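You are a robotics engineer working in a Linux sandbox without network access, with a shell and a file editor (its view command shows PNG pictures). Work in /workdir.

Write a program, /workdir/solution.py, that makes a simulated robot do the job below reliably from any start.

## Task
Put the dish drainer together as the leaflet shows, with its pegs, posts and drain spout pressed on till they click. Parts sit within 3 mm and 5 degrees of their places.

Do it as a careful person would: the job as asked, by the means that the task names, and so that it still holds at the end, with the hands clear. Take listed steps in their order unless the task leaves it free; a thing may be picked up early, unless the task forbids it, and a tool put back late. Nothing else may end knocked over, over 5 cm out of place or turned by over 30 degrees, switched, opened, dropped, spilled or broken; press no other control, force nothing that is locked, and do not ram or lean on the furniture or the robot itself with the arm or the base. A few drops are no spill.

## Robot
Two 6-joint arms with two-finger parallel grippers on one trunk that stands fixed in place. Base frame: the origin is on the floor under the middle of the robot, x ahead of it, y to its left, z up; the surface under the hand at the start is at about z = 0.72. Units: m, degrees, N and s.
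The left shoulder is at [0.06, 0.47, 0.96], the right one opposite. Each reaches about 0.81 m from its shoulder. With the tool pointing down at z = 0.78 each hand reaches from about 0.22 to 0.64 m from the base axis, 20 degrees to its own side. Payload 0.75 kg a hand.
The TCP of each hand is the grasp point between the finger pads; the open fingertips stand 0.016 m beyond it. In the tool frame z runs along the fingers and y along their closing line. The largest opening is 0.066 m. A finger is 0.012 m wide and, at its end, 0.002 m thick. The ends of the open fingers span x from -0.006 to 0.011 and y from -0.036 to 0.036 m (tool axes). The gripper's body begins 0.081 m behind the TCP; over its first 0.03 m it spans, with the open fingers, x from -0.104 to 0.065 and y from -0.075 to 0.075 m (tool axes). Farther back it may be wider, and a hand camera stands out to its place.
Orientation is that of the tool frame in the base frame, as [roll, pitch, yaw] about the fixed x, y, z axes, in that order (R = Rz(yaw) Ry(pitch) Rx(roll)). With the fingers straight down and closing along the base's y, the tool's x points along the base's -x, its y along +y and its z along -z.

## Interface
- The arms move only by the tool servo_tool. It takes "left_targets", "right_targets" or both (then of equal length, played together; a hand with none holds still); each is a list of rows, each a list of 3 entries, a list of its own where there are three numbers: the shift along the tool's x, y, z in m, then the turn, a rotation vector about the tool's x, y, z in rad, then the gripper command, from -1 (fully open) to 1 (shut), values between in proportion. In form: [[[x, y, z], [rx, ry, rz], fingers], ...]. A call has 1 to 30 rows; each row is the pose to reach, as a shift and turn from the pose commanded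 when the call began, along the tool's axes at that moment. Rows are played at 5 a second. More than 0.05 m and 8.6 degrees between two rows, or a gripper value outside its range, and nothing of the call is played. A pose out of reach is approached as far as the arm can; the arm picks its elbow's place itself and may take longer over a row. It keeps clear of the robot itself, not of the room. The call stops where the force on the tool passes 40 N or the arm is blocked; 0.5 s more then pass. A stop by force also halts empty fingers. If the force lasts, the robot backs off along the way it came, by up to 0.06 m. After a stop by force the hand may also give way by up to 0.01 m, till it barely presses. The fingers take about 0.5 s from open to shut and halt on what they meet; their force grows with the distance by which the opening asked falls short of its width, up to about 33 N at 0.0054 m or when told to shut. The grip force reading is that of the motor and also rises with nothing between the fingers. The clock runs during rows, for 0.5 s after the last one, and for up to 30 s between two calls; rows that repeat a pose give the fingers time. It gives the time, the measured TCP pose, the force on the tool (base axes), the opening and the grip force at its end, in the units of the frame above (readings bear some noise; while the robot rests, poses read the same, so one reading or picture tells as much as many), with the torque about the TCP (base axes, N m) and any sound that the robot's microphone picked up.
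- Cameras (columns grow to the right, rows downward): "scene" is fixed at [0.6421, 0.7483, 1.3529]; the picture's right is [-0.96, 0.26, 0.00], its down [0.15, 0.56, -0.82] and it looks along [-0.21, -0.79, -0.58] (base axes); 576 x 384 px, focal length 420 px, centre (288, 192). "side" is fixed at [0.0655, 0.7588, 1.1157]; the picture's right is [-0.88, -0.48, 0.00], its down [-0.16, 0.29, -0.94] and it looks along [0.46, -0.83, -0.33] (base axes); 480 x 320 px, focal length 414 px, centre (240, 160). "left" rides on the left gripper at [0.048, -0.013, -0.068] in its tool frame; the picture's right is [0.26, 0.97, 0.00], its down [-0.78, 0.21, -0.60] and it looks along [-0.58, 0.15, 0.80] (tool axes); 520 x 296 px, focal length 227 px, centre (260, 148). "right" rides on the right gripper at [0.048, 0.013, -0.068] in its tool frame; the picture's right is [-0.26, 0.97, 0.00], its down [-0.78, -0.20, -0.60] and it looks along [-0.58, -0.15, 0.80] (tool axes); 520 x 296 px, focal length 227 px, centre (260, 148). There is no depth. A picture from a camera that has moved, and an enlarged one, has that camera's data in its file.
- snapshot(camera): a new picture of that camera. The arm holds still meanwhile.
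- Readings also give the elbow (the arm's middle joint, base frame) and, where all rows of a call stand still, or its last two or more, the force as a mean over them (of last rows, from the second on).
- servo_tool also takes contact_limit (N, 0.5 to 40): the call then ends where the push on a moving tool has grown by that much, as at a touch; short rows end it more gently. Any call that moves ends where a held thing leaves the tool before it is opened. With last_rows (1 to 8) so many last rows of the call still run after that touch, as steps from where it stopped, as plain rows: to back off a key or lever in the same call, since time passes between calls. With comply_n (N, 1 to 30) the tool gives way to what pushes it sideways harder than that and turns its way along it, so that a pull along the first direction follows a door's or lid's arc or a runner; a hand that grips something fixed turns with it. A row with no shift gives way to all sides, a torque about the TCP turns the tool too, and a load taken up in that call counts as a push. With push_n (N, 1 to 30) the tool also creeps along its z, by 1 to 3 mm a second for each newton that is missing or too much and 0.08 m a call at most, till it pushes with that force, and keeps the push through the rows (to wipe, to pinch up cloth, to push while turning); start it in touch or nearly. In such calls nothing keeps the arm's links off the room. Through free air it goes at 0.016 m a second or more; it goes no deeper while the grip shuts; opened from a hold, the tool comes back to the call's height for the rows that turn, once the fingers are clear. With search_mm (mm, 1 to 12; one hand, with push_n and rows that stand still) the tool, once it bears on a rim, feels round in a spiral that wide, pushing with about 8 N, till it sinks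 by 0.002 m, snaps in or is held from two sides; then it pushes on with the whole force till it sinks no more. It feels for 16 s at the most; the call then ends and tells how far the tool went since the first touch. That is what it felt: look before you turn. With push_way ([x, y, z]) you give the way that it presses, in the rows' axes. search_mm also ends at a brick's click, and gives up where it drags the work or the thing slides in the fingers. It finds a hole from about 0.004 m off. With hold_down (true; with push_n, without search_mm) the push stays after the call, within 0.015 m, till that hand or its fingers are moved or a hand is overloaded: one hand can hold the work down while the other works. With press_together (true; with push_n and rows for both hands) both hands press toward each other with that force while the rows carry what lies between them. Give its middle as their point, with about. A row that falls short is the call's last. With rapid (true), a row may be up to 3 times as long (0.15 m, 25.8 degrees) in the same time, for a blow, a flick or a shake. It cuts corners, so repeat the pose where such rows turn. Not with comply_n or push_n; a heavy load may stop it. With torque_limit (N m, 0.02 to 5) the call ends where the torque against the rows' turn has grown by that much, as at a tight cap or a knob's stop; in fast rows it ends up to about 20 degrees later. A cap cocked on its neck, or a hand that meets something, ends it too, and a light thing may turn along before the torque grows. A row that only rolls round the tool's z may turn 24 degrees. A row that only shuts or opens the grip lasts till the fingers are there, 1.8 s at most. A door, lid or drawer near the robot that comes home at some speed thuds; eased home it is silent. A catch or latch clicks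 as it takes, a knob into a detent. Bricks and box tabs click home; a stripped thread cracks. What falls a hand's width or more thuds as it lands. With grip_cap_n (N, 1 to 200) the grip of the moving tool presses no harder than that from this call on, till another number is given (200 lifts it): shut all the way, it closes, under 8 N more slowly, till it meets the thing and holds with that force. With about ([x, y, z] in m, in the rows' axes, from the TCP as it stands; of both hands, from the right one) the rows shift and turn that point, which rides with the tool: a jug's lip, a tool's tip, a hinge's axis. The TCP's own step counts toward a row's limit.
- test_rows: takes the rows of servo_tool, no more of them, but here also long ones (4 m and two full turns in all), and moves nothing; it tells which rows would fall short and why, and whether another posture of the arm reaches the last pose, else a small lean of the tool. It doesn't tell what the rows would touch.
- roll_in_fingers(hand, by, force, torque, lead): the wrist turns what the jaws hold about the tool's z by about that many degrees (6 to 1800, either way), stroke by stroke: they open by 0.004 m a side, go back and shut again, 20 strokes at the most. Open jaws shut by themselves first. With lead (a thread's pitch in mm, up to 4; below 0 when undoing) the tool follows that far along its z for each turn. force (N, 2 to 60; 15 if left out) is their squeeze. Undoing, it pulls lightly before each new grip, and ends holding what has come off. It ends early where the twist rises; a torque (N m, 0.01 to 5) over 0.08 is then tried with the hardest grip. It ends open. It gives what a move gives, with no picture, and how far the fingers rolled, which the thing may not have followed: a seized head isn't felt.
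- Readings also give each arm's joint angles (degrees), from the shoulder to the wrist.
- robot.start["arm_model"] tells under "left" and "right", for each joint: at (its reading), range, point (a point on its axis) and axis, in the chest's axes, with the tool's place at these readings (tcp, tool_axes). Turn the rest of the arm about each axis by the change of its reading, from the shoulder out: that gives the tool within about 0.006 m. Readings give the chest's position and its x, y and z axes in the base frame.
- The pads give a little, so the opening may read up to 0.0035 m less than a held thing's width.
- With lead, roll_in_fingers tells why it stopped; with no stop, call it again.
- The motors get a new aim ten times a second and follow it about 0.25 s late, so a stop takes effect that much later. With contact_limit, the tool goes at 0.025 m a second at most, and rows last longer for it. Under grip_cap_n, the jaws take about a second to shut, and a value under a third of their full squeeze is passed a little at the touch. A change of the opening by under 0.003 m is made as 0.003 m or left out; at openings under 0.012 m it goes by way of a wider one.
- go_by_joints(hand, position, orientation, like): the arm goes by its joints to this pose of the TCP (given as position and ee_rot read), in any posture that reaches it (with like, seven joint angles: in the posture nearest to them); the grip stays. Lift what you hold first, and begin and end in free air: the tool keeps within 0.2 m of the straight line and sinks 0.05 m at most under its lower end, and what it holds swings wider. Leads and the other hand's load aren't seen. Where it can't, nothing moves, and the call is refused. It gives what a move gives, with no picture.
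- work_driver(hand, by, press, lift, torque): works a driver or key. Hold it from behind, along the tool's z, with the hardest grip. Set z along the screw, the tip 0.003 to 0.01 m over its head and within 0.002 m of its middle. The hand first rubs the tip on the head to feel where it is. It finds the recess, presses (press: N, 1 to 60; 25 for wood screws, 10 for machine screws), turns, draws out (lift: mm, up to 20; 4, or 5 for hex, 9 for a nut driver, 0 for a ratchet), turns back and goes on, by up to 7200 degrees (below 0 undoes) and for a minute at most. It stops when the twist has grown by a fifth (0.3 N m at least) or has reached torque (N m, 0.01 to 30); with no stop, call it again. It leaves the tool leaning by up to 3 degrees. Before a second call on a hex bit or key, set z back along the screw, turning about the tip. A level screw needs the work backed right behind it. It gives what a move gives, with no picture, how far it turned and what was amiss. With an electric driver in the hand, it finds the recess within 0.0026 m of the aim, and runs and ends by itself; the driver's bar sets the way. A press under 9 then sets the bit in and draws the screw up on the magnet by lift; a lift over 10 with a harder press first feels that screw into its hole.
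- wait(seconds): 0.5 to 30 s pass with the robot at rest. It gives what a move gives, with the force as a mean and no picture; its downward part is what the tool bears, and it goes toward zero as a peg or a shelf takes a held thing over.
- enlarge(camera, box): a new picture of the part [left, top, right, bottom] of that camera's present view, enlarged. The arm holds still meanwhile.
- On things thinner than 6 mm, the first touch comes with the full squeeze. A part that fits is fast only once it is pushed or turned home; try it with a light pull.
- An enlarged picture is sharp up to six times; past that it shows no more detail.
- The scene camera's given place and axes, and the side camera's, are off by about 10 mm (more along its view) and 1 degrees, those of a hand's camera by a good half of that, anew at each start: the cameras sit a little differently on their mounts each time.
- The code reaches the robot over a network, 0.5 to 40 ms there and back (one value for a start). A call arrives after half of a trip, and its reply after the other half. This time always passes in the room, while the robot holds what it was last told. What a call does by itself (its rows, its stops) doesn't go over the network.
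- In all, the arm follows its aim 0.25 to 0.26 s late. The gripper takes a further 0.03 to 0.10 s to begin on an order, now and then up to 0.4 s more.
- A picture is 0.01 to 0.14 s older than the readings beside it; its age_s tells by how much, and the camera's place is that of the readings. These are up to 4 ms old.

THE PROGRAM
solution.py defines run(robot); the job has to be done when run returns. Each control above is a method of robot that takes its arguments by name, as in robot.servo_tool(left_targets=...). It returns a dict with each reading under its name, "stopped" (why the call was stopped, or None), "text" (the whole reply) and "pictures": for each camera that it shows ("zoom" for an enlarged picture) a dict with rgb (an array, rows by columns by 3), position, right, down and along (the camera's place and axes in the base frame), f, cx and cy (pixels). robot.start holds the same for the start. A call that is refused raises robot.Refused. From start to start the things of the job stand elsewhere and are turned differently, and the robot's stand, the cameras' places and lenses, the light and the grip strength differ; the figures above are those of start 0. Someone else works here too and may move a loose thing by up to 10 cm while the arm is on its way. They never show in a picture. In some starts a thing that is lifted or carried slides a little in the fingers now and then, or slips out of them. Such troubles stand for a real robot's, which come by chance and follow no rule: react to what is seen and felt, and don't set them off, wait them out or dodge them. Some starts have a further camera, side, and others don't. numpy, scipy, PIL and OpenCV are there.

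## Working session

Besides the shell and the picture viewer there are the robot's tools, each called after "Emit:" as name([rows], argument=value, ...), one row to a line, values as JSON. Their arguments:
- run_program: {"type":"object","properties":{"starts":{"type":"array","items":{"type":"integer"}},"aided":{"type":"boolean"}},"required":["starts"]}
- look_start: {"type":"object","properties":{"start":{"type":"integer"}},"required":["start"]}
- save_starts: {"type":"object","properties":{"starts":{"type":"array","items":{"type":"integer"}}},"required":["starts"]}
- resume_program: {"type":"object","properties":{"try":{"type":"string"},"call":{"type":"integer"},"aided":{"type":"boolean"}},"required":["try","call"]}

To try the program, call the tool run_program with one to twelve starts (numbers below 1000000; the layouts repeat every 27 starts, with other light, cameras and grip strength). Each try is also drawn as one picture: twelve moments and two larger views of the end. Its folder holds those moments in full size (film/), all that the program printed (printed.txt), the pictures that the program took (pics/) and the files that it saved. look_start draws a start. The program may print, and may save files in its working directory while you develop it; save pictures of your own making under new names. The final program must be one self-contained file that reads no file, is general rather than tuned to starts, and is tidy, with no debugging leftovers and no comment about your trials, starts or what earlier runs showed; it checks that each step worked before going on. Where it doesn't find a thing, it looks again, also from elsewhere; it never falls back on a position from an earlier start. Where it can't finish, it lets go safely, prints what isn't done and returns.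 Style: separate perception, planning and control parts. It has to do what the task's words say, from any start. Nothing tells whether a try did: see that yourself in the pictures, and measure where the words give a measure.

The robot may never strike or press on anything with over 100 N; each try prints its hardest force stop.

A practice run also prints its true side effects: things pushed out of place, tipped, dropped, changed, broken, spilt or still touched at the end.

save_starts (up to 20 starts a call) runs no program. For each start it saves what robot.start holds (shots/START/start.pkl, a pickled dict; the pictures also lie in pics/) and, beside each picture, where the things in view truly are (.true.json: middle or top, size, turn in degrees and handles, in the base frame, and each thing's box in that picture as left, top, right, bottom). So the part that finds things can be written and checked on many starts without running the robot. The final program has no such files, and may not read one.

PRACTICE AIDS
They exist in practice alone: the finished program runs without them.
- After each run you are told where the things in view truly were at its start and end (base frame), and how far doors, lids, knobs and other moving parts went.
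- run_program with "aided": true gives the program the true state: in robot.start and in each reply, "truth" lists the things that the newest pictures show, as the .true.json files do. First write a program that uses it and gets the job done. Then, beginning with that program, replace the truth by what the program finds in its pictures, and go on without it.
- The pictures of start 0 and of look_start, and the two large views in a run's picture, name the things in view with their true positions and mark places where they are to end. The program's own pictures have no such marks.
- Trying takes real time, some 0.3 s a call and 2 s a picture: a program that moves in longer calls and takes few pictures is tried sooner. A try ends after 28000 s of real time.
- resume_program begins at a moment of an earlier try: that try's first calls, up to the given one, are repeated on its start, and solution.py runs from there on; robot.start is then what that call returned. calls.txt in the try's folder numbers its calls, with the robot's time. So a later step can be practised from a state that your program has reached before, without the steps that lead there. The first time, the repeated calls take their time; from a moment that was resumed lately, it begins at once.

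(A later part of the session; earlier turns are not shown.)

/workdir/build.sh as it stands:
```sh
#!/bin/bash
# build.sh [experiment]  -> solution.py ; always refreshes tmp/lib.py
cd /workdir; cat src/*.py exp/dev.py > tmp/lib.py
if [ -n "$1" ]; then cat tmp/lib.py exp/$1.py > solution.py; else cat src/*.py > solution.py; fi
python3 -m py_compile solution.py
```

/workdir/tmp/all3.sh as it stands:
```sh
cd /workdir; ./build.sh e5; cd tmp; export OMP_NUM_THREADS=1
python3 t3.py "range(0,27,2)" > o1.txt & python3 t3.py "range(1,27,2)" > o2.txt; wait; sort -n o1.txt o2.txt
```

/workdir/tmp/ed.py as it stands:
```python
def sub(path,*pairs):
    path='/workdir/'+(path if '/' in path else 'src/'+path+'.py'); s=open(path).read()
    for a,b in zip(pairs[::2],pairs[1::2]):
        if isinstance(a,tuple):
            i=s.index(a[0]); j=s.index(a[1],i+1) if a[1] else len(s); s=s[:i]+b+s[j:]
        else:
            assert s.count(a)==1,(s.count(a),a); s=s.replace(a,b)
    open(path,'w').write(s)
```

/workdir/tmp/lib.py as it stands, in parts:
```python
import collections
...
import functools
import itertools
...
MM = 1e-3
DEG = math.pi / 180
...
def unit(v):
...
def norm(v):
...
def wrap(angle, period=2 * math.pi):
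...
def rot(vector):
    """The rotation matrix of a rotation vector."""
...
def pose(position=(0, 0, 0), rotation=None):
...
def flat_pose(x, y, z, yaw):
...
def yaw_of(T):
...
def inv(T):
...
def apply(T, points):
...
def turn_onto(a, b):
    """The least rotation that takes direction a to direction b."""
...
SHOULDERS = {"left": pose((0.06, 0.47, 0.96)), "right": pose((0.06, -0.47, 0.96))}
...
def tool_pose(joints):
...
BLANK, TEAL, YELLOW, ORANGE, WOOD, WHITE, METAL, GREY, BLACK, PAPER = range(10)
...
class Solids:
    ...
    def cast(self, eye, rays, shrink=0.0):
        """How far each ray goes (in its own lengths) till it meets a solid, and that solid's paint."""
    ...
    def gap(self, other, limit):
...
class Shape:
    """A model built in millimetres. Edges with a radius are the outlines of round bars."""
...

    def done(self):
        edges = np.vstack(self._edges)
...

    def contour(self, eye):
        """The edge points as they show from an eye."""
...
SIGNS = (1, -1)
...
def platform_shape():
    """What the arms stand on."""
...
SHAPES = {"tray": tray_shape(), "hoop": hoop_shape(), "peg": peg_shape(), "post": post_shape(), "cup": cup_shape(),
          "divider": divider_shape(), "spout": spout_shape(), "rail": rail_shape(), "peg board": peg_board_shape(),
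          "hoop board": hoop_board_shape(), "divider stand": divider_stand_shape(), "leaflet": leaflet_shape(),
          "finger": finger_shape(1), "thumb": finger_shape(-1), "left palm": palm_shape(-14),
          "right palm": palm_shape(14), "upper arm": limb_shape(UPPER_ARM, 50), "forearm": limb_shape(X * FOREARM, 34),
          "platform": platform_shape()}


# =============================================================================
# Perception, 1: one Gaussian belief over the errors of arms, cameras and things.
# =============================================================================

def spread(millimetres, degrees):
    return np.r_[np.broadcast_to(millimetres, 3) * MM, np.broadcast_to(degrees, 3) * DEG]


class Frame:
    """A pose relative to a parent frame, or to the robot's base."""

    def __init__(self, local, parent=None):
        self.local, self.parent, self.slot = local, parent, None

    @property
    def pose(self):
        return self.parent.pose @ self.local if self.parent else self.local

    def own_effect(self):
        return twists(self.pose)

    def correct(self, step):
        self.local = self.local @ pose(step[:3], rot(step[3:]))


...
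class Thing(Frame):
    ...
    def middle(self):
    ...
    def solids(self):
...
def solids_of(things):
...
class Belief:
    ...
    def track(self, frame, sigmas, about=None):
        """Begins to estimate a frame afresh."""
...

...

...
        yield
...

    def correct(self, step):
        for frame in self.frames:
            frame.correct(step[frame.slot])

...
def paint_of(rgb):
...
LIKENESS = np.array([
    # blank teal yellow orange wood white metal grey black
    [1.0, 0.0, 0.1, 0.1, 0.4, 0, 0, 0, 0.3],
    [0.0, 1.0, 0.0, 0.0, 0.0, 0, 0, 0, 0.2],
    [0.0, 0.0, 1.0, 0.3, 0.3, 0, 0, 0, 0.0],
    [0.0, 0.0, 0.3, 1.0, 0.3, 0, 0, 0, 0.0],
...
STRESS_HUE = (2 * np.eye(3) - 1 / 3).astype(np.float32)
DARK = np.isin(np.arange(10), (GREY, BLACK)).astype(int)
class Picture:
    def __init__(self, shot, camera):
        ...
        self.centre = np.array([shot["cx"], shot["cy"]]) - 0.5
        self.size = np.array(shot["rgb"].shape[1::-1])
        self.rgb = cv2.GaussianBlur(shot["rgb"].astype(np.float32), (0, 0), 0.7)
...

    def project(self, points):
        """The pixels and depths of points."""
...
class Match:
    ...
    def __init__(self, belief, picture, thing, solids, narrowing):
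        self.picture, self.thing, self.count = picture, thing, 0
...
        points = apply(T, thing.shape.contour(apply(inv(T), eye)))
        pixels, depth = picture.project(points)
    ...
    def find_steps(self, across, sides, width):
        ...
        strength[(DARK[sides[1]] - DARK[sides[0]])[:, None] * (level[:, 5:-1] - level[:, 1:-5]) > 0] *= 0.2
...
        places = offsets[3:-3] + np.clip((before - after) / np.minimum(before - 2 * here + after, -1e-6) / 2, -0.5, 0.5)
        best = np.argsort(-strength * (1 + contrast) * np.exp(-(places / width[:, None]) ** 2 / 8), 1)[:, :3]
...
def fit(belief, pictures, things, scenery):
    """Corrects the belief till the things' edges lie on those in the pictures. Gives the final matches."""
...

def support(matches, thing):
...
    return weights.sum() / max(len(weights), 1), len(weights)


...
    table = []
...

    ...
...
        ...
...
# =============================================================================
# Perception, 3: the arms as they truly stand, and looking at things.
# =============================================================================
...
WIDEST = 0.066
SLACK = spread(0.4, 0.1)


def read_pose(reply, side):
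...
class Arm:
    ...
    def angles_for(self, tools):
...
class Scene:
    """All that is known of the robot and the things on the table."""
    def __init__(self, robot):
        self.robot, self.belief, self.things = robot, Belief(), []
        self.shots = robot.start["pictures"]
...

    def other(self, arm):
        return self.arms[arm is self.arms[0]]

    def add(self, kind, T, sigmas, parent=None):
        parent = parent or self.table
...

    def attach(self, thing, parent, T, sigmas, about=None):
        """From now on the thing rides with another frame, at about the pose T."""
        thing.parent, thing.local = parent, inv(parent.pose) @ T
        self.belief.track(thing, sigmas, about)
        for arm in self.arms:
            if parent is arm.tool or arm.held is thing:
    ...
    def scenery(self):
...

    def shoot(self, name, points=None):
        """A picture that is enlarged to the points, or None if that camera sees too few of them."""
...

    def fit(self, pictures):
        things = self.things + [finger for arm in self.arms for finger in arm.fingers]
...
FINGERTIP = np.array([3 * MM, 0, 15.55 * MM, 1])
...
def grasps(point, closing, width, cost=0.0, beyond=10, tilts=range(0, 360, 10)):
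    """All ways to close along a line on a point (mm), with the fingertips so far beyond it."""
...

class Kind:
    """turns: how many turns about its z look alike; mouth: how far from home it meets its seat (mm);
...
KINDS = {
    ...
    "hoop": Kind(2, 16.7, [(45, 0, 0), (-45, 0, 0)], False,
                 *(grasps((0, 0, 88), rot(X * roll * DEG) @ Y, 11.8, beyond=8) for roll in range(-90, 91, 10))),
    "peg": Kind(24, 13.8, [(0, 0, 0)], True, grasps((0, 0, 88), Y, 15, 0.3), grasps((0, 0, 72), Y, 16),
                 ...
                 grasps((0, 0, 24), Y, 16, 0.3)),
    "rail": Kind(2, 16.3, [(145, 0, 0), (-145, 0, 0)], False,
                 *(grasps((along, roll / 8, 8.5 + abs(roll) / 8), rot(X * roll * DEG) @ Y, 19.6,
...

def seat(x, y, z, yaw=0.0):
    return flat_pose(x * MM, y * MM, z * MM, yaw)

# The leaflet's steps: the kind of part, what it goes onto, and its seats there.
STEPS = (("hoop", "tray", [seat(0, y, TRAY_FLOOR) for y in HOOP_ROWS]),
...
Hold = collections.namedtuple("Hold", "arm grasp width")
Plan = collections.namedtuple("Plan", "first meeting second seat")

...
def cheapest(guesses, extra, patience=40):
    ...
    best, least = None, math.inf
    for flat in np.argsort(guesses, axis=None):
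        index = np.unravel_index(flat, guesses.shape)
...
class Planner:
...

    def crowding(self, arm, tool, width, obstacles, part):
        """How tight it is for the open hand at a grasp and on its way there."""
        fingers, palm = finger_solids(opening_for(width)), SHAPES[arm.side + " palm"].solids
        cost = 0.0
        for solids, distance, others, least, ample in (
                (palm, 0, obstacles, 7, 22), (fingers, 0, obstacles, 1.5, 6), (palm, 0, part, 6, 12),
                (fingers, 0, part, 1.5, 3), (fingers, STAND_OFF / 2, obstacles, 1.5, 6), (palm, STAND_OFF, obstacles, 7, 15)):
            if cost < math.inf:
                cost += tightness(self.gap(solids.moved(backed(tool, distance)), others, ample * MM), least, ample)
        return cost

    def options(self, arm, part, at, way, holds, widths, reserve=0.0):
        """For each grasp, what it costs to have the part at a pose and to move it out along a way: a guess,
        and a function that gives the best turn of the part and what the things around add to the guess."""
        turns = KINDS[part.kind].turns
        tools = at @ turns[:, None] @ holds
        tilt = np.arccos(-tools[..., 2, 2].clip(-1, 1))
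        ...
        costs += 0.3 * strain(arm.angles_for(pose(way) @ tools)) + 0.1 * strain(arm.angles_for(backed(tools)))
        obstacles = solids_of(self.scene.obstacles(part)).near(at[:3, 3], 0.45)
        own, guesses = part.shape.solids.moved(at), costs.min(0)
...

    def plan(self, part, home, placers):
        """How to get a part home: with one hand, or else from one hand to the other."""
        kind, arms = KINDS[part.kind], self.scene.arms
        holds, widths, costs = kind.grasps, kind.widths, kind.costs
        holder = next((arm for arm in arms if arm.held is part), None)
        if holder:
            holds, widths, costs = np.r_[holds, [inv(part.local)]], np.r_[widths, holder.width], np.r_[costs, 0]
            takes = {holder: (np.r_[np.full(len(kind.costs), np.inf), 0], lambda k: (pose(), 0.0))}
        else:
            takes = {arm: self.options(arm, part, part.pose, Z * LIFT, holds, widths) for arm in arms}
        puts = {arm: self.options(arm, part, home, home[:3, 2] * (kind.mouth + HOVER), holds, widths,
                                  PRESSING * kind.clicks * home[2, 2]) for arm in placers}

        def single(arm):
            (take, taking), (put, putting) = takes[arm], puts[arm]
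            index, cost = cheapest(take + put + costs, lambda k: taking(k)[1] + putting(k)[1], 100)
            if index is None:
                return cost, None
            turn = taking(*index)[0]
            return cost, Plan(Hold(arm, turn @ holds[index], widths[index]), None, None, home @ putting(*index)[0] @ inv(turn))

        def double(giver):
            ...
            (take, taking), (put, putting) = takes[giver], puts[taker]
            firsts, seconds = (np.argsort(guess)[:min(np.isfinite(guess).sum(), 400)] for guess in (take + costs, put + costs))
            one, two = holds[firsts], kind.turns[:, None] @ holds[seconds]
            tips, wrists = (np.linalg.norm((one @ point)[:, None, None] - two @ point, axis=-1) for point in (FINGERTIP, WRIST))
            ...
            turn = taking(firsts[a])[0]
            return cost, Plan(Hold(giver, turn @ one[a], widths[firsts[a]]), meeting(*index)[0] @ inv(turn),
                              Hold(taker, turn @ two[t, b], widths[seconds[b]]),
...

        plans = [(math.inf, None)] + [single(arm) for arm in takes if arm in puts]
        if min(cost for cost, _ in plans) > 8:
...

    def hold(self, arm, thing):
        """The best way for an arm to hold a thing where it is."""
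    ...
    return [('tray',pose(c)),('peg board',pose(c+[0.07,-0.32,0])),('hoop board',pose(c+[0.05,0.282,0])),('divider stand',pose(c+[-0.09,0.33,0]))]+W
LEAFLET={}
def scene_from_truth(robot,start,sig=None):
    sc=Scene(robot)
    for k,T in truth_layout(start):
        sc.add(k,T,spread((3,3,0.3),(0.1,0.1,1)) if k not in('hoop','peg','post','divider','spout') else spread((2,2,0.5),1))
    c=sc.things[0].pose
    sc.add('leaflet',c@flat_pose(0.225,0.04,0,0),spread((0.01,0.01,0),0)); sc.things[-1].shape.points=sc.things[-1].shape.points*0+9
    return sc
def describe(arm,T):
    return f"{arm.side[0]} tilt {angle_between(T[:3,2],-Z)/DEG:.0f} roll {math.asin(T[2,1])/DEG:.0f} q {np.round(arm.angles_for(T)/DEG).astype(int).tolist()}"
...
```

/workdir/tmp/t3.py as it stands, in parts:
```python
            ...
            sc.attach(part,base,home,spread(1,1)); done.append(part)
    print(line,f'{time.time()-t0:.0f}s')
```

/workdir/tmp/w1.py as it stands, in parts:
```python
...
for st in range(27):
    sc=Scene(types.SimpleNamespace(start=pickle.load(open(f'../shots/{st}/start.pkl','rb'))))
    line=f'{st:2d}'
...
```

```bash
cd /workdir
cat > src/fa_find.py <<'E'


# =============================================================================
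# Perception, 3: searching the pictures for things whose place isn't known.
# =============================================================================

DIRECTIONS = 8
GUESSES = 150000
DICE = np.random.default_rng(0)
SIDES_UP = [turn_onto(axis, Z) for axis in (Z, X, Y, -Z)]


@functools.lru_cache(maxsize=None)
def prominence(shape):
    """For 5 x 5 x 5 lines of sight, how well each edge point shows: outlines best, hidden ones not at all."""
    table = []
    for line in itertools.product(range(-2, 3), repeat=3):
        eye = shape.middle + unit(np.add(line, 0.01))
        rays = shape.contour(eye) - eye
        aside = unit(np.cross(rays, shape.tangents)) * 1.5 * MM
        outline = sum(np.isinf(shape.solids.cast(eye, rays + sign * aside)[0]) for sign in SIGNS) > 0
        table.append((shape.solids.cast(eye, rays, 0.3 * MM)[0] > 1) * np.where(outline, 1, 0.4))
    return np.array(table, np.float32)


def resting(shape, turn):
    """The pose of a shape that is turned so and lies on the plane z = 0, its middle over the origin."""
    return pose(-np.r_[(turn @ shape.middle)[:2], (shape.solids.wire @ turn[2]).min()], turn)


def strewn(rests, centre, radius):
    """Random poses of a thing that lies in one of some ways around a place."""
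    places = np.tile(pose(centre), (GUESSES, 1, 1))
    places[:, :2, 3] += DICE.uniform(-radius, radius, (GUESSES, 2))
    places[:, :3, :3] = Rotation.from_rotvec(Z * DICE.uniform(-math.pi, math.pi, (GUESSES, 1))).as_matrix()
    return places @ np.resize(rests, places.shape)


def scattered(poses, pivot, sigmas):
    """The poses, each shifted at random and turned about a point of its own."""
    steps = DICE.normal(size=(len(poses), 6)) * sigmas
    moved = poses.copy()
    moved[:, :3, :3] = Rotation.from_rotvec(steps[:, 3:]).as_matrix() @ poses[:, :3, :3]
    moved[:, :3, 3] += steps[:, :3] + (poses - moved)[:, :3, :3] @ pivot
    return moved


class EdgeMap:
    """For each direction, how far each pixel lies from such an edge in the colours of a shape."""

    def __init__(self, picture, shape, solids):
        self.picture, self.shape = picture, shape
        grid = np.moveaxis(np.mgrid[:picture.size[0]:4, :picture.size[1]:4], 0, -1) + 1.5
        self.depth, known = (a.reshape(grid.shape[:2]) for a in solids.cast(picture.eye, picture.rays(grid.reshape(-1, 2))))
        rgb = cv2.GaussianBlur(picture.rgb, (0, 0), 0.7)
        dy, dx = 2 * np.array(np.gradient(rgb @ STRESS_HUE, axis=(0, 1))) / (rgb.max(2, keepdims=True) + 25)
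        angle = np.arctan2(2 * np.sum(dx * dy, 2), np.sum(dx ** 2 - dy ** 2, 2)) / 2
        edges = cv2.Canny(np.int16(dx * 1000), np.int16(dy * 1000), 35, 70, L2gradient=True) > 0
        edges &= ndimage.maximum_filter(LIKENESS[shape.solids.paints].max(0)[paint_of(rgb)], 5) > 0.6
        sector = math.pi / DIRECTIONS
        self.distances = np.array([
            cv2.distanceTransform(np.uint8(~edges | (np.abs(wrap(angle - k * sector, math.pi)) > 0.8 * sector)), cv2.DIST_L2, 3).T
            for k in range(DIRECTIONS)])

    def agreement(self, poses, chosen, tolerance):
        """How well the chosen edge points lie on edges, for each of many poses."""
        picture, shape = self.picture, self.shape
        local = (inv(picture.camera.pose) @ poses)[:, :3].astype(np.float32)
        turn = local[..., :3].transpose(0, 2, 1)
        points = shape.points[chosen].astype(np.float32) @ turn + local[:, None, :, 3]
        across = np.cross(points, shape.tangents[chosen].astype(np.float32) @ turn)
        points += across * (shape.radii[chosen] / (np.linalg.norm(across, axis=2, keepdims=True) + 1e-9))
        depth = np.maximum(points[..., 2], MM)
        pixels = np.rint(points[..., :2] * (picture.f / depth[..., None]) + picture.centre).astype(np.int32)
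        u, v = pixels[..., 0].clip(0, picture.size[0] - 1), pixels[..., 1].clip(0, picture.size[1] - 1)
        direction = np.rint(np.arctan2(across[..., 1], across[..., 0]) * (DIRECTIONS / math.pi)).astype(np.int32) % DIRECTIONS
        sight = unit(np.einsum("nij,nj->ni", turn, -(local @ np.r_[shape.middle, 1])))
        weight = prominence(shape)[:, chosen][np.rint(2.4 * sight + 2).astype(int) @ (25, 5, 1)]
        weight *= (u == pixels[..., 0]) & (v == pixels[..., 1]) & (depth < self.depth[u // 4, v // 4])
        miss = self.distances[direction, u, v] * depth / (picture.f * tolerance)
        return np.sum(weight * (np.exp(-miss ** 2 / 2) - 0.3), 1)


def search(shape, poses, freedom, pictures, solids):
    """The few poses, among or near the given ones, at which a shape best explains the pictures' edges.
    freedom tells in which of the six ways it can move."""
    maps = [EdgeMap(picture, shape, solids) for picture in pictures]
    size = np.linalg.norm(shape.points - shape.middle, axis=1).max()
    for tolerance in np.array([7, 4.5, 3, 2]) * MM:
        order, scores = DICE.permutation(len(shape.points)), np.zeros(len(poses))
        for chosen, kept in zip(np.split(order, (10, 40, 140)), (12000, 2000, 400)):
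            scores += sum(edges.agreement(poses, chosen, tolerance) for edges in maps)
            best = np.argsort(-scores)[:kept]
            poses, scores = poses[best], scores[best]
        places = np.c_[apply_all(poses, shape.middle), poses[:, :3, np.ptp(shape.points, axis=0).argmax()] * size]
        outdone = np.tril(cdist(places, places) < 20 * MM, -1).sum(1)
        leaders, poses = poses[outdone == 0], poses[outdone < 6][:100]
        jitter = np.repeat((0.7, 0.9 / size), 3) * tolerance * freedom
        poses = np.r_[poses, scattered(np.resize(poses, (6000, 4, 4)), shape.middle, jitter)]
    return [T for T in leaders if shape.solids.moved(T).gap(solids, MM) > -6 * MM][:3]


def apply_all(poses, point):
    return poses[:, :3, :3] @ point + poses[:, :3, 3]
E
cd tmp && python3 - <<'E'
from ed import *
sub('f_vision','''    def project(self, points):''','''    @property
    def eye(self):
        return self.camera.pose[:3, 3]

    def project(self, points):''',
'''        T, camera = thing.pose, picture.camera.pose
        eye = camera[:3, 3]
''','''        T, camera, eye = thing.pose, picture.camera.pose, picture.eye
''',
'''        places = offsets[3:-3] +''','''        self.telling = (sides[0] != sides[1]) & ((paint != BLACK).any(1) | DARK[sides].any(0)) & (sides != BLACK).all(0)
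        places = offsets[3:-3] +''',
('def support(',None),'''def support(matches, thing):
    """The share of a thing's outline that the pictures bear out, and the number of points that tell."""
    weights = np.concatenate([[]] + [match.weights[match.telling] for match in matches if match.thing is thing])
    return weights.sum() / max(len(weights), 1), len(weights)
''')
sub('e_belief','''    def correct(self, step):
        for frame in self.frames:''','''    @contextlib.contextmanager
    def on_trial(self):
        """What is learnt in here is forgotten again."""
        frames, cov, states = list(self.frames), self.cov.copy(), [dict(vars(frame)) for frame in self.frames]
        yield
        self.frames, self.cov = frames, cov
        for frame, state in zip(frames, states):
            vars(frame).update(state)

    def correct(self, step):
        for frame in self.frames:''')
sub('a_geom','import functools','import contextlib\nimport functools')
E
cat > d1.py <<'E'
from lib import *
import types,sys
DBG['save']=False
LEVEL=np.array([1,1,0,0,0,1.])
def trial(sc,kind,T,pics):
    with sc.belief.on_trial():
        t=sc.belief.track(Thing(kind,inv(sc.table.pose)@T,sc.table),spread((4,4,.3),(.1,.1,2)),pose(apply(T,SHAPES[kind].middle)))
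        return support(fit(sc.belief,pics,[t],sc.scenery()+[t]),t)
for st in eval(sys.argv[1]):
    sc=Scene(types.SimpleNamespace(start=pickle.load(open(f'../shots/{st}/start.pkl','rb')))); W=truth_layout(st); line=f'{st:2d}'; t0=time.time()
    pics=[Picture(s,sc.cameras[n]) for n,s in sc.shots.items()]
    for kind in ('tray','leaflet','peg board','hoop board','divider stand','cup','rail','rail','spout'):
        S=SHAPES[kind]; rest=resting(S,rot(Y*93*DEG) if kind=='spout' else np.eye(3)); use=pics[:1] if kind=='tray' else pics
        true=[T for k,T in W if k==kind]
        c=np.r_[0.47,np.round(true[0][1,3]/.3)*.3 if true and kind!='rail' else 0,sc.table.pose[2,3]]
        if kind=='leaflet': c[0]=.75
        C=search(S,strewn([rest],c,0.27),LEVEL,use,solids_of(sc.scenery()))
        R=sorted(((trial(sc,kind,T,use),T) for T in C),key=lambda r:-r[0][0]*r[0][1]/(r[0][1]+10))
        def err(T):
            if not true: return 0
            if kind=='tray': return 999*(abs(yaw_of(T))>.3)+norm((T-true[0])[:3,3])/MM/4
            return min(norm(apply(inv(sc.things[0].pose)@T,S.middle)-apply(inv(W[0][1])@U,S.middle)) for U in true)/MM
        if not R: line+=f' {kind[:3]} NONE'; continue
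        wrong=[r[0][0] for r in R if err(r[1])>20]
        line+=f' {kind[:3]} {R[0][0][0]:.2f}'+('!!' if err(R[0][1])>20 else '')+(f'/{max(wrong):.2f}' if wrong else '')
        t=sc.add(kind,R[0][1],spread((4,4,.3),(.1,.1,2)) if kind!='spout' else spread(3,3))
        if kind=='tray': sc.fit(use)
        m=sc.fit(pics)
        for k,T in W[4:]:
            h={'peg':'peg board','post':'peg board','hoop':'hoop board','divider':'divider stand'}.get(k)
            if h==kind: sc.add(k,sc.things[0].pose@inv(W[0][1])@T,spread(3,1))
    m=sc.fit(pics); cv2.imwrite(f'd{st}.jpg',tile(draw(m,pics),2))
    print(line.replace('0.','.'),f'{time.time()-t0:.0f}s',flush=True)
    pickle.dump(inv(sc.things[0].pose)@sc.things[1].pose,open(f'leaf{st}.pkl','wb'))
E
cd .. && ./build.sh e5 && cd tmp && OMP_NUM_THREADS=1 python3 d1.py "[0,1,6]"
```

```text
 0 tra .66 lea .66 peg .51 hoo .43 div .50 cup .34 rai .57 rai .50 spo .41!!/.41 27s
 1 tra .70 lea .49 peg .57 hoo .38 div .53/.53 cup .42 rai .51!!/.51 rai .46!!/.46 spo .50/.45 24s
 6 tra .69 lea .51 peg .36 hoo .52 div .47 cup .49 rai .59/.44 rai .50!!/.50 spo NONE 24s
```

View /workdir/tmp/d1.jpg

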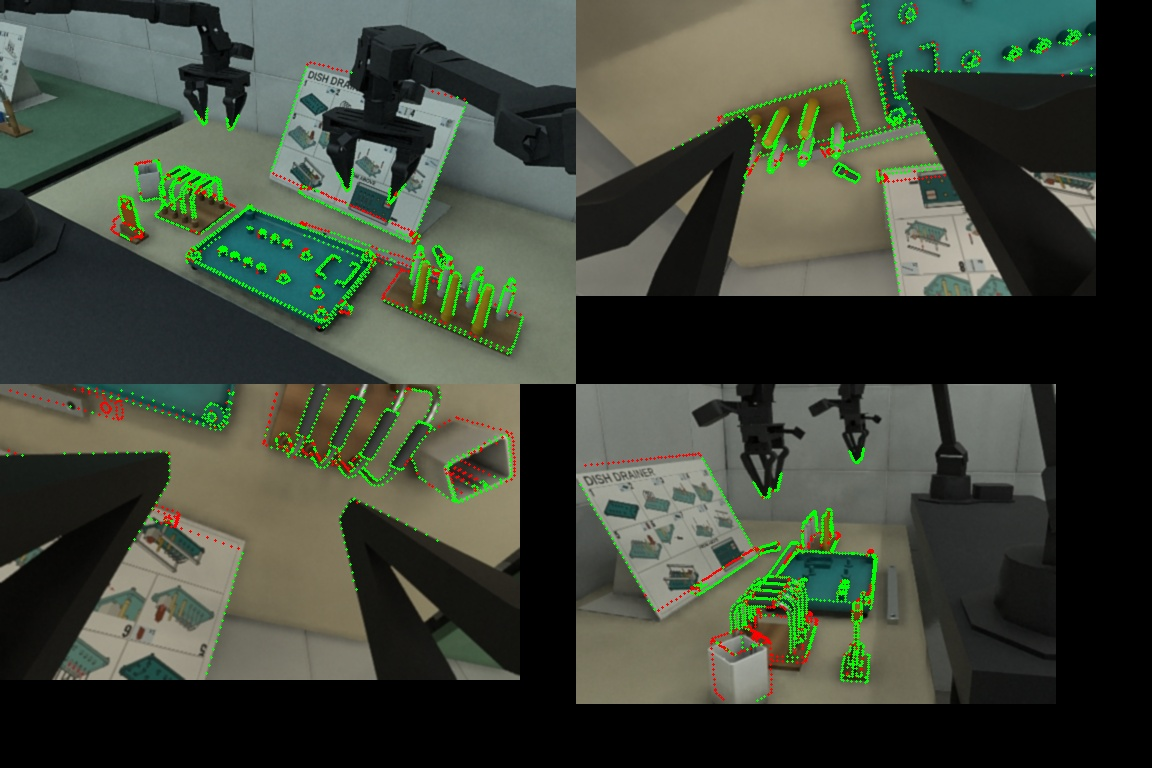

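```bash
cd /workdir && ls src tmp | head -80 | tr '\n' ' '
```

```text
src: a_geom.py b_arm.py c_shape.py d_models.py e_belief.py f_vision.py fa_find.py g_scene.py j_parts.py k_plan.py m_control.py n_skill.py  tmp: a.png all3.sh b.png ba.pkl ba.py c1.py c2.py c3.py c4.py c5.py c6.py cams.pkl d0.jpg d1.jpg d1.py d6.jpg ed.py err.pkl err.py err2.py fake.py fake_start0 fing.py fing2.py id1.py id2.py id3.py id4.py l1.png l1.py l2.py leaf0.pkl leaf1.pkl leaf6.pkl lib.py lib0.py mont.py o1 o1.txt o2 o2.txt p1.py plot.py r1.py show.py t1.py t2.py t3.py t4.py v.png w1.py 
```

```bash
cd /workdir/tmp && python3 - <<'E'
from ed import *
sub('f_vision',
('        self.telling =','        places ='),'''        blocked = (paint == BLACK).all(1) & ~DARK[sides].any(0)
        self.worth = np.where(sides[0] != sides[1], 1, 0.3) * ~blocked
''',
('def support(',None),'''def support(matches, things):
    """How far the pictures bear the things out, from 0 to about 0.8; None where they hardly show them."""
    counts = np.array([(0, 0)] + [(match.weights @ match.worth, match.worth.sum()) for match in matches if match.thing in things])
    borne, shown = (counts / (counts[:, 1:] + 25)).sum(0)
    return borne / shown if shown > 0.5 else None
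''')
sub('d_models','''          "platform": platform_shape()}
''','''          "platform": platform_shape()}


def seat(x, y, z, yaw=0.0):
    return flat_pose(x * MM, y * MM, z * MM, yaw)


# What is on the table, with the parts that each holder carries.
KIT = (("tray", []), ("leaflet", []),
       ("peg board", [("post", seat(26, y, 8)) if y % 52 else ("peg", seat(-26, y, 8)) for y in range(-78, 79, 26)]),
       ("hoop board", [("hoop", seat(0, y, 8)) for y in (-48, -16, 16, 48)]),
       ("divider stand", [("divider", seat(0, 0, 8))]), ("cup", []), ("rail", []), ("rail", []), ("spout", []))

# Which of a part's own directions may point up when it lies loose, the likeliest first.
SIDES_UP = {"hoop": [(0, 1, 0.035)], "peg": [(1, 0, -0.028), Z], "post": [X, Z], "cup": [Z, X, Y, -Z],
            "divider": [(1, 0, 0.05)], "spout": [(1, 0, -0.055), Z], "rail": [Z, Y]}
''')
sub('c_shape','''        return self

''','''        self.length_axis = np.ptp(self.points, axis=0).argmax()
        return self

''')
sub('fa_find','SIDES_UP = [turn_onto(axis, Z) for axis in (Z, X, Y, -Z)]\n','LEVEL, FREE = np.array([1, 1, 0.05, 0.05, 0.05, 1]), np.ones(6)\n',
('def resting(','def strewn'),'''def rests_of(thing):
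    """The poses in which a thing lies on the plane z = 0, its middle over the origin."""
    turns = [turn_onto(up, Z) for up in SIDES_UP.get(thing.kind, [Z])]
    return [pose(-np.r_[(turn @ thing.shape.middle)[:2], (thing.shape.solids.wire @ turn[2]).min()], turn) for turn in turns]


''',
'''        self.depth, known = (a.reshape(grid.shape[:2]) for a in solids.cast(picture.eye, picture.rays(grid.reshape(-1, 2))))
''','''        self.depth = solids.cast(picture.eye, picture.rays(grid.reshape(-1, 2)))[0].reshape(grid.shape[:2]) + 5 * MM
''',
'np.c_[apply_all(poses, shape.middle), poses[:, :3, np.ptp(shape.points, axis=0).argmax()] * size]','np.c_[poses @ np.r_[shape.middle, 1], poses[:, :3, shape.length_axis] * size]',
('\n\ndef apply_all',None),'')
sub('g_scene','Perception, 3: the arms','Perception, 4: the arms',
'SLACK = spread(0.4, 0.1)\n','SLACK = spread(0.4, 0.1)\nCONVINCING, DOUBTFUL = 0.5, 0.36\n',
'self.robot, self.belief, self.things = robot, Belief(), []','self.robot, self.belief = robot, Belief()',
'''
    def other(self, arm):''','''        self.kit, self.missing = [], []
        for kind, load in KIT:
            self.missing.append(Thing(kind, pose(), self.table))
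            self.kit += self.missing[-1:] + [Thing(part, place, self.missing[-1]) for part, place in load]
        for thing in self.kit:
            self.belief.track(thing, spread(0.6, 1))

    @property
    def things(self):
        gone = [member for thing in self.missing for member in self.family(thing)]
        return [thing for thing in self.kit if thing not in gone]

    def family(self, thing):
        """The thing and all that it carries."""
        return [thing] + [member for child in self.kit if child.parent is thing for member in self.family(child)]

    def other(self, arm):''',
('    def add(self','    def attach'),'',
'''        self.belief.track(thing, sigmas, about)
''','''        self.belief.track(thing, sigmas, pose(thing.middle) if about is None else about)
''',
('    def shoot(','        size = np.array(shot'),'''    def shoot(self, name, points):
        """A picture that is enlarged to the points, or None if that camera sees too few of them."""
        camera, shot = self.cameras[name], self.shots[name]
''',
('    def fit(self',None),'''    def pictures(self, points, names=None):
        return [picture for picture in (self.shoot(name, points) for name in names or self.cameras) if picture]

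    def close_ups(self, thing):
        """Pictures of a thing and, if it is long, of its ends."""
        pictures = self.pictures(np.vstack([member.points() for member in self.family(thing)]))
        along = (thing.shape.points - thing.shape.middle)[:, thing.shape.length_axis]
        for sign in SIGNS if along.max() > 0.15 else ():
            pictures += self.pictures(thing.points()[sign * along > 0.1])
        return pictures

    def fit(self, pictures):
        return fit(self.belief, pictures, self.things + [finger for arm in self.arms for finger in arm.fingers], self.scenery())

    def merit(self, thing, pictures, supposition):
        """The support that a thing would have if the belief were changed so."""
        family = self.family(thing)
        with self.belief.on_trial():
            supposition()
            scenery = [other for other in self.scenery() if other not in family] + family
            return support(fit(self.belief, pictures or self.close_ups(thing), family, scenery), family)

    def refit(self, thing, pictures, slacks, about=None):
        """Follows a thing that may have moved by one of these amounts. Tells whether it still seems to be there."""
        loosen = functools.partial(self.belief.loosen, thing, about=pose(thing.middle) if about is None else about)
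        merits = [self.merit(thing, pictures, functools.partial(loosen, slack)) for slack in slacks if pictures]
        if not merits or None in merits:
            loosen(slacks[0])
        elif max(merits) > DOUBTFUL:
            loosen(next(slack for slack, merit in zip(slacks, merits) if merit > max(merits) - 0.02))
        else:
            return False
        self.fit(pictures)
        return True

    def find(self, thing, guesses, freedom, pictures):
        """Searches for a thing around the guessed poses, and believes what its close-ups bear out."""
        family = self.family(thing)
        solids = solids_of(other for other in self.scenery() if other not in family)
        suppositions = [functools.partial(self.attach, thing, thing.parent, T, spread(3, 2) * freedom)
                        for T in search(thing.shape, guesses, freedom, pictures, solids)]
        merits = [self.merit(thing, None, supposition) or 0 for supposition in suppositions]
        if max(merits, default=0) < CONVINCING:
            return False
        suppositions[np.argmax(merits)]()
        self.missing = [other for other in self.missing if other is not thing]
        self.fit(self.close_ups(thing))
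        return True
''')
sub('j_parts',('def seat(','# The leaflet'),'',
('    "rail": Kind(','}\n'),'''    "rail": Kind(2, 16.3, [(145, 0, 0), (-145, 0, 0)], False, rail_grasps()),
''',
'class Kind:','''def rail_grasps():
    """Across the rail anywhere along it, also askew, with the fingertips just clear of the table."""
    for along, roll, tilt in itertools.product(range(-147, 148, 21), range(-25, 26, 5), range(-60, 61, 10)):
        height = max(4 - abs(roll) / 6, 1.2) + 12 * abs(math.sin(roll * DEG)) + 4.5 * abs(math.sin(tilt * DEG))
        tips = pose((along * MM, 0, height * MM), rot(X * roll * DEG) @ rot(Y * (180 + tilt) * DEG))
        yield tips @ pose(-FINGERTIP[:3]), 19.6 * MM, (along / 70) ** 2 + (roll / 8) ** 2


class Kind:''',
''' for roll in range(-90, 91, 10))),''',''' for roll in range(-90, 91, 10)),
                 *(grasps((sign * 45, 0, 55), closing, 5.8, 4, 6) for sign in SIGNS for closing in (X, Y))),''')
sub('k_plan','"first meeting second seat")','"cost first meeting second seat")\nNO_PLAN = Plan(math.inf, None, None, None, None)',
'for flat in np.argsort(guesses, axis=None):','for flat in np.argsort(guesses, axis=None)[:20000]:',
('    def crowding(','    def options('),'''    def crowding(self, arm, tool, width, obstacles, part):
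        """How tight it is for the open hand at a grasp and on its way there."""
        fingers, palm = finger_solids(opening_for(width)), SHAPES[arm.side + " palm"].solids
        cost = sum(tightness((solids.wire @ tool[2, :3]).min() + tool[2, 3] - self.scene.table.pose[2, 3], least, ample)
                   for solids, least, ample in ((finger_solids(width), 0, 2), (palm, 7, 22)))
        # The robot keeps the hand off its own platform by where it reads it to be.
        read, platform = SHOULDERS[arm.side] @ tool_pose(arm.angles_for(tool)), self.scene.platform.shape.solids
        for solids, place, others, least, ample in (
                (palm, tool, platform, 0, 6), (palm, read, platform, -2, 4), (palm, tool, obstacles, 5, 22),
                (fingers, tool, obstacles, 1, 6), (palm, tool, part, 6, 12), (fingers, tool, part, 1.5, 3),
                (fingers, backed(tool, STAND_OFF / 2), obstacles, 1.5, 6), (palm, backed(tool), obstacles, 7, 15)):
            if cost < math.inf:
                cost += tightness(solids.moved(place).gap(others, ample * MM), least, ample)
        return cost

''',
'obstacles = solids_of(self.scene.obstacles(part)).near','obstacles = solids_of(self.scene.obstacles(part, self.scene.platform)).near',
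('    def plan(self','        kind, arms ='),'''    def plan(self, part, home, way, placers, at=None):
        """How to get a part home, coming in against a way: with one hand, or else from one hand to the other.
        With 'at', as if the part lay there."""
''',
'        if holder:\n','        if holder and at is None:\n',
'self.options(arm, part, part.pose, Z * LIFT, holds, widths)','self.options(arm, part, part.pose if at is None else at, Z * LIFT, holds, widths)',
('        puts = {','\n        def single'),'''        reserve = PRESSING * kind.clicks * home[2, 2]
        puts = {arm: self.options(arm, part, home, way, holds, widths, reserve) for arm in placers}
''',
'''                return cost, None
            turn = taking(*index)[0]
            return cost, Plan(Hold''','''                return NO_PLAN
            turn = taking(*index)[0]
            return Plan(cost, Hold''',
'''                return cost, None
            a, t, b''','''                return NO_PLAN
            a, t, b''','return cost, Plan(Hold(giver','return Plan(cost, Hold(giver',
('            firsts, seconds =','            one, two'),'''            firsts, seconds = (feasible(guesses + costs, best) for guesses, best in (takes[giver], puts[taker]))
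''',
('        plans = [(math.inf','    def hold('),'''        plans = [NO_PLAN] + [single(arm) for arm in takes if arm in puts]
        if min(plan.cost for plan in plans) > 8:
            plans += [double(arm) for arm in takes if self.scene.other(arm) in puts]
        return min(plans, key=lambda plan: plan.cost)

    def free_spots(self, part):
        """Poses in which the part could lie on the table with room around it, in groups, the best first."""
        others = [thing for thing in self.scene.things if thing is not part]
        obstacles, middles = solids_of(others), np.array([thing.middle for thing in others])
        feet = obstacles.wire[:, :2]
        low, high = np.maximum(middles.min(0)[:2], (0.29, -1)), feet.max(0) - 0.03
        spots = np.mgrid[low[0]:high[0]:0.02, feet[:, 1].min() + 0.03:high[1]:0.02].reshape(2, -1).T
        reach = cdist(spots, [shoulder[:2, 3] for shoulder in SHOULDERS.values()]).min(1)
        merits = cdist(spots, feet).min(1).clip(0, 0.09) - 0.3 * (reach - 0.45).clip(0) - 0.1 * cdist(spots, [part.middle[:2]])[:, 0]
        for _ in range(6):
            spot = spots[merits.argmax()]
            merits[cdist(spots, [spot])[:, 0] < 0.1] = -np.inf
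            for rest in rests_of(part)[:2]:
                poses = [flat_pose(*spot, self.scene.table.pose[2, 3], yaw * DEG) @ rest for yaw in range(0, 360, 30)]
                yield [T for T in poses if part.shape.solids.moved(T).gap(obstacles, 0.02) > 0.015]

    def stopover(self, part, *onward):
        """How to lay the part on the table; if a home, a way and placers follow, so that it can go on there."""
        for poses in self.free_spots(part):
            plans = [self.plan(part, T, Z * LIFT, self.scene.arms) for T in poses]
            index, _ = cheapest(np.array([plan.cost for plan in plans]),
                                lambda k: self.plan(part, *onward, at=poses[k]).cost if onward else 0)
            if index:
                return plans[index[0]]
        return NO_PLAN

''',
'''@functools.lru_cache(maxsize=None)
def finger_solids''','''def feasible(guesses, best, most=150):
    """The most promising grasps among those that there is room for."""
    order = np.argsort(guesses)[:np.isfinite(guesses).sum()]
    return np.fromiter(itertools.islice((k for k in order if best(k)[1] < math.inf), most), int)


@functools.lru_cache(maxsize=None)
def finger_solids''')
sub('exp/dev.py',('LEAFLET={}','def describe('),'''def scene_from_truth(robot,start,sig=None):
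    sc=Scene(robot); W=truth_layout(start); f=f'/workdir/tmp/leaf{start%27}.pkl'
    W.append(('leaflet',W[0][1]@(pickle.load(open(f,'rb')) if os.path.exists(f) else flat_pose(.225,.04,0,0))))
    for t in sc.kit:
        i=[k for k,_ in W].index(t.kind); sc.attach(t,t.parent,W.pop(i)[1],spread(2,1)*(LEVEL if t.parent is sc.table else 0.5))
    sc.missing=[]
    return sc
''')
E
cat > t3.py <<'E'
from lib import *
import sys,types
for st in eval(sys.argv[1]):
    sc=scene_from_truth(types.SimpleNamespace(start=pickle.load(open(f'../shots/{st}/start.pkl','rb'))),st)
    P=Planner(sc); done=[]; line=f'{st} {sc.things[0].pose[:2,3]}'; t0=time.time()
    for kind,base,seats in STEPS:
        base=[t for t in sc.things if t.kind==base][0]; K=KINDS[kind]
        line+=' '+kind[:3]
        for s in seats:
            home=base.pose@s; t=time.time()
            goal=(home,home[:3,2]*(K.mouth+HOVER),[a for a in sc.arms if kind!='spout' or P.hold(sc.other(a),base)])
            part,plan=min(((t,P.plan(t,*goal)) for t in sc.things if t.kind==kind and t not in done),key=lambda r:r[1].cost+norm(r[0].middle-home[:3,3]))
            show=len(sys.argv)>2 and (kind in sys.argv[2] or sys.argv[2]=='all')
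            if not plan.first:
                so=P.stopover(part,*goal); line+=f' S{so.cost:.0f}'
                if so.first:
                    if show: print('   stopover',describe_plan(part,so),so.seat[:3,3])
                    sc.attach(part,sc.table,so.seat,spread(1,1)); plan=P.plan(part,*goal)
            line+=f' {plan.cost:.0f}'+('H' if plan.second else '')
            if show: print('  ',kind,f'{plan.cost:.1f} {time.time()-t:.1f}s',plan.first and describe_plan(part,plan))
            sc.attach(part,base,home,spread(1,1)); done.append(part)
    print(line,f'{time.time()-t0:.0f}s',flush=True)
E
sed -i "s/for kind in ('tray','leaflet',.*/for kind in ('tray','leaflet'):/; s/rest=resting(S,.*np.eye(3));/rest=rests_of(Thing(kind,pose()))[0];/; s/,t)\$/,[t]) or 0,100/; s/t=sc.add(kind,R\[0\]\[1\],.*/t=sc.missing.pop(0); sc.attach(t,sc.table,R[0][1],spread(4,2)*LEVEL)/" d1.py
cd .. && ./build.sh e5 && cd tmp && export OMP_NUM_THREADS=1 && (python3 d1.py "range(0,27,2)" > o1.txt & python3 d1.py "range(1,27,2)" > o2.txt; wait; sort -n o1.txt o2.txt | tr '\n' ';'); python3 - <<'E'
from lib import *
print([(s,*np.round(np.r_[T[:2,3]/MM,yaw_of(T)/DEG]).astype(int).tolist()) for s in range(27) for T in [pickle.load(open(f'leaf{s}.pkl','rb'))]])
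E
```

```text
Traceback (most recent call last):
Traceback (most recent call last):
  File "/workdir/tmp/d1.py", line 1, in <module>
    from lib import *
  File "/workdir/tmp/d1.py", line 1, in <module>
    from lib import *
  File "/workdir/tmp/lib.py", line 490, in <module>
    "finger": finger_shape(1), "thumb": finger_shape(-1), "left palm": palm_shape(-14),
                                                                       ~~~~~~~~~~^^^^^
  File "/workdir/tmp/lib.py", line 477, in palm_shape
    return s.done()
           ~~~~~~^^
  File "/workdir/tmp/lib.py", line 490, in <module>
    "finger": finger_shape(1), "thumb": finger_shape(-1), "left palm": palm_shape(-14),
                                                                       ~~~~~~~~~~^^^^^
  File "/workdir/tmp/lib.py", line 283, in done
    self.length_axis = np.ptp(self.points, axis=0).argmax()
                       ~~~~~~^^^^^^^^^^^^^^^^^^^^^
  File "/workdir/tmp/lib.py", line 477, in palm_shape
    return s.done()
           ~~~~~~^^
  File "/workdir/tmp/lib.py", line 283, in done
    self.length_axis = np.ptp(self.points, axis=0).argmax()
                       ~~~~~~^^^^^^^^^^^^^^^^^^^^^
ValueError: zero-size array to reduction operation maximum which has no identity
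ValueError: zero-size array to reduction operation maximum which has no identity
Traceback (most recent call last):
  File "<stdin>", line 1, in <module>
  File "/workdir/tmp/lib.py", line 490, in <module>
    "finger": finger_shape(1), "thumb": finger_shape(-1), "left palm": palm_shape(-14),
                                                                       ~~~~~~~~~~^^^^^
  File "/workdir/tmp/lib.py", line 477, in palm_shape
    return s.done()
           ~~~~~~^^
  File "/workdir/tmp/lib.py", line 283, in done
    self.length_axis = np.ptp(self.points, axis=0).argmax()
                       ~~~~~~^^^^^^^^^^^^^^^^^^^^^
ValueError: zero-size array to reduction operation maximum which has no identity
```

```bash
cd /workdir/tmp && python3 - <<'E'
from ed import *
sub('c_shape','np.ptp(self.points, axis=0)','np.ptp(self.solids.wire, axis=0)',
'    def done(self):','''    def include(self, shape, T):
        self._edges.append(np.c_[apply(T, shape.points), shape.tangents @ T[:3, :3].T, shape.radii, shape.paints])
        self._solids.append(shape.solids.moved(T))

    def done(self):''')
sub('fa_find','@functools.lru_cache(maxsize=None)\ndef prominence','def prominence',
'''shape, solids):
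        self.picture, self.shape = picture, shape''','''shape, weights, solids):
        self.picture, self.shape, self.weights = picture, shape, weights''',
'prominence(shape)[:, chosen]','self.weights[:, chosen]',
'    maps = [EdgeMap(picture, shape, solids)','    weights = prominence(shape)\n    maps = [EdgeMap(picture, shape, weights, solids)')
sub('g_scene',('''        family = self.family(thing)
        solids =''','        merits = [self.merit(thing, None'),'''        family, whole = self.family(thing), Shape(BLANK)
        for member in family:
            whole.include(member.shape, inv(thing.pose) @ member.pose)
        poses = search(whole.done(), guesses, freedom, pictures, solids_of(other for other in self.scenery() if other not in family))
        if thing.kind == "cup":  # Only the ribs inside tell its sides apart.
            poses += [T @ flat_pose(0, 0, 0, math.pi / 2) for T in poses[:1]]
        suppositions = [functools.partial(self.attach, thing, thing.parent, T, spread(3, 2) * freedom) for T in poses]
''')
E
cd .. && ./build.sh e5 && cd tmp && export OMP_NUM_THREADS=1 && (python3 d1.py "range(0,27,2)" > o1.txt & python3 d1.py "range(1,27,2)" > o2.txt 2>/dev/null; wait; sort -n o1.txt o2.txt | tr '\n' ';'); python3 - <<'E'
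from lib import *
print([(s,*np.round(np.r_[T[:2,3]/MM,yaw_of(T)/DEG]).astype(int).tolist()) for s in range(27) for T in [pickle.load(open(f'leaf{s}.pkl','rb'))]])
E
```

```text
 0 tra .64 lea .67 4s; 1 tra .68 lea .53 4s; 2 tra .69 lea .68 4s; 3 tra .79 lea .62 4s; 4 tra .58 lea .67 4s; 5 tra .77 lea .62 4s; 6 tra .69 lea .53 5s; 7 tra .00!!/.00 lea .68 5s; 8 tra .67 lea .64 5s; 9 tra .62/.58 lea .54 5s;10 tra .77 lea .65 5s;11 tra .63/.59 lea .68 5s;12 tra .64 lea .50 5s;13 tra .52 lea .45 5s;14 tra .69 lea .62 5s;15 tra .81 lea .65 5s;16 tra .66 lea .65 5s;17 tra .60/.59 lea .70 5s;18 tra .50!!/.50 lea .53 5s;19 tra .69 lea .56 5s;20 tra .77 lea .68 5s;21 tra .66 lea .53 5s;22 tra .71 lea .70 5s;23 tra .80 lea .64 4s;24 tra .76 lea .60 5s;25 tra .51 lea .61 5s;26 tra .79 lea .56 5s;[(0, 210, 99, 5), (1, 254, 18, -8), (2, 215, 92, -8), (3, 204, 78, 0), (4, 229, -54, 0), (5, 231, 21, -4), (6, 224, -124, -10), (7, -122, 79, 68), (8, 412, -20, 80), (9, 207, -3, 5), (10, 234, 25, -6), (11, 210, 90, -8), (12, 247, -81, 8), (13, 123, 199, -4), (14, 211, 69, -6), (15, 223, 103, -10), (16, 221, -12, 11), (17, 186, -123, 1), (18, -201, -49, -178), (19, 208, -71, -9), (20, 231, -52, 16), (21, 221, -135, 9), (22, 226, 66, 4), (23, 211, -55, 9), (24, 223, 12, -4), (25, 195, 62, 4), (26, 210, -5, -5)]
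```

```bash
cd /workdir/tmp && python3 - <<'E'
from lib import *
for s,v in {7:(215,-20,0),8:(215,90,0),13:(215,0,-4),18:(201,49,2)}.items(): pickle.dump(flat_pose(v[0]*MM,v[1]*MM,0,v[2]*DEG),open(f'leaf{s}.pkl','wb'))
E
timeout 560 bash all3.sh 2>&1 | tail -40 | cut -c1-200
```

```text
0 [ 0.49 -0.05] hoo 1 0 0 0 peg 0 0 0 cup 11H div 7H spo 3 pos 12H 1 0 0 rai 2 6 6s
1 [0.39 0.1 ] hoo 0 0 0 0 peg 1 0 0 cup 0 div 0 spo 5 pos 11H 13H 0 0 rai 2 10 23s
2 [ 0.49 -0.05] hoo 1 0 0 0 peg 0 0 0 cup 12H div 7H spo 0 pos 12H 1 0 0 rai 2 6 5s
3 [0.44 0.  ] hoo 0 0 0 0 peg 0 0 0 cup 10H div 6 spo 0 pos 12H 1 0 0 rai 2 5 6s
4 [ 0.44 -0.05] hoo 0 0 0 0 peg 0 0 0 cup 11H div 7H spo 0 pos 12H 0 0 0 rai 1 3 6s
5 [0.44 0.05] hoo 0 0 0 0 peg 0 0 0 cup 3 div 2 spo S4 0 pos 12H 3 0 0 rai 1 6 12s
6 [0.39 0.05] hoo 0 0 0 0 peg 0 0 0 cup 1 div 1 spo 1 pos 11H 2 0 0 rai 1 Sinf inf 166s
7 [ 0.49 -0.05] hoo 1 0 0 0 peg 0 0 0 cup 12H div 7H spo 0 pos 12H 1 0 0 rai 2 2 6s
8 [ 0.39 -0.05] hoo 0 0 0 0 peg 0 0 0 cup 11H div 7H spo 0 pos 3 0 0 0 rai 2 16 18s
9 [0.44 0.  ] hoo 0 0 0 0 peg 0 0 0 cup 12H div 6 spo 1 pos 12H 1 0 0 rai 2 4 7s
10 [ 0.44 -0.05] hoo 0 0 0 0 peg 0 0 0 cup 10H div 7H spo 0 pos 12H 0 0 0 rai 0 0 6s
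11 [0.39 0.1 ] hoo 0 0 0 0 peg 1 0 0 cup 0 div 0 spo 0 pos 11H 13H 0 0 rai 2 6 20s
12 [0.44 0.05] hoo 0 0 0 0 peg 0 0 0 cup 3 div 2 spo 0 pos 12H 3 0 0 rai 1 6 6s
13 [0.44 0.  ] hoo 0 0 0 0 peg 0 0 0 cup 11H div 6 spo S5 0 pos 12H 1 0 0 rai 2 3 10s
14 [ 0.54 -0.05] hoo 1 1 1 0 peg 1 0 0 cup 11H div 7H spo 0 pos 14H 1 0 0 rai 6 7 7s
15 [0.44 0.05] hoo 0 0 0 0 peg 0 0 0 cup 3 div 2 spo 0 pos 12H 3 0 0 rai 1 4 6s
16 [ 0.49 -0.05] hoo 1 0 0 0 peg 0 0 0 cup 10H div 7H spo 0 pos 12H 1 0 0 rai 2 0 5s
17 [ 0.49 -0.05] hoo 1 0 0 0 peg 0 0 0 cup 10H div 7H spo 0 pos 12H 1 0 0 rai 3 5 6s
18 [0.49 0.05] hoo 0 0 0 0 peg 1 0 0 cup 10H div 7 spo 5 pos 12H 11H 0 0 rai 3 6 7s
19 [ 0.44 -0.1 ] hoo 1 0 0 0 peg 0 0 0 cup 1 div 7H spo 2 pos 3 0 0 0 rai 0 6 6s
20 [0.44 0.  ] hoo 0 0 0 0 peg 0 0 0 cup 12H div 6 spo 2 pos 12H 1 0 0 rai 2 3 7s
21 [0.49 0.05] hoo 0 0 0 0 peg 1 0 0 cup 12H div 7 spo 1 pos 12H 11H 0 0 rai 2 5 7s
22 [0.44 0.  ] hoo 0 0 0 0 peg 0 0 0 cup 15H div 6 spo 2 pos 12H 1 0 0 rai 2 3 6s
23 [0.54 0.1 ] hoo 0 0 0 0 peg 5 1 0 cup Sinf inf div 9H spo 0 pos 13H 11H 2 0 rai 3 6 44s
24 [0.44 0.  ] hoo 0 0 0 0 peg 0 0 0 cup 11H div 6 spo 3 pos 12H 1 0 0 rai 1 7 8s
25 [ 0.39 -0.05] hoo 0 0 0 0 peg 0 0 0 cup 1 div 7H spo 0 pos 3 0 0 0 rai 2 10 16s
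26 [ 0.49 -0.1 ] hoo 2 1 1 0 peg 0 0 0 cup 2 div 7H spo S7 0 pos 13H 0 0 0 rai 1 7 14s
```

```bash
cd /workdir/tmp && cat > r2.py <<'E'
from lib import *
import sys,types
for st in (6,8,25,1):
  for built in (0,1):
    sc=scene_from_truth(types.SimpleNamespace(start=pickle.load(open(f'../shots/{st}/start.pkl','rb'))),st); P=Planner(sc); done=[]
    for kind,base,seats in STEPS[:-1] if built else []:
        base=[t for t in sc.things if t.kind==base][0]
        for s in seats:
            part=[t for t in sc.things if t.kind==kind and t not in done][0]; sc.attach(part,base,base.pose@s,spread(1,1)); done.append(part)
    part=min((t for t in sc.things if t.kind=='rail'),key=lambda t:t.pose[0,3]); K=KINDS['rail']
    for a in sc.arms:
        g,b=P.options(a,part,part.pose,Z*LIFT,K.grasps,K.widths); out={}
        for k in np.nonzero(g<np.inf)[0]:
            if b(k)[1]<np.inf:
                r=round(abs(math.asin(K.grasps[k][2,1]))/DEG); out[r]=min(out.get(r,99),round(g[k]+b(k)[1],1))
        print(st,built,a.side,{k:float(v) for k,v in sorted(out.items())})
E
python3 r2.py
```

```text
6 0 left {15: 4.1, 20: 3.9}
6 0 right {15: 4.1, 20: 3.0, 25: 1.7}
6 1 left {}
6 1 right {}
8 0 left {20: 2.4}
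8 0 right {20: 2.4, 25: 1.3}
8 1 left {}
8 1 right {25: 2.0}
25 0 left {20: 2.5, 25: 2.4}
25 0 right {25: 2.3}
25 1 left {20: 1.4, 25: 0.7}
25 1 right {}
1 0 left {10: 3.5, 15: 1.8, 20: 1.4, 25: 1.1}
1 0 right {}
1 1 left {15: 2.1, 20: 1.7, 25: 1.5}
1 1 right {}
```

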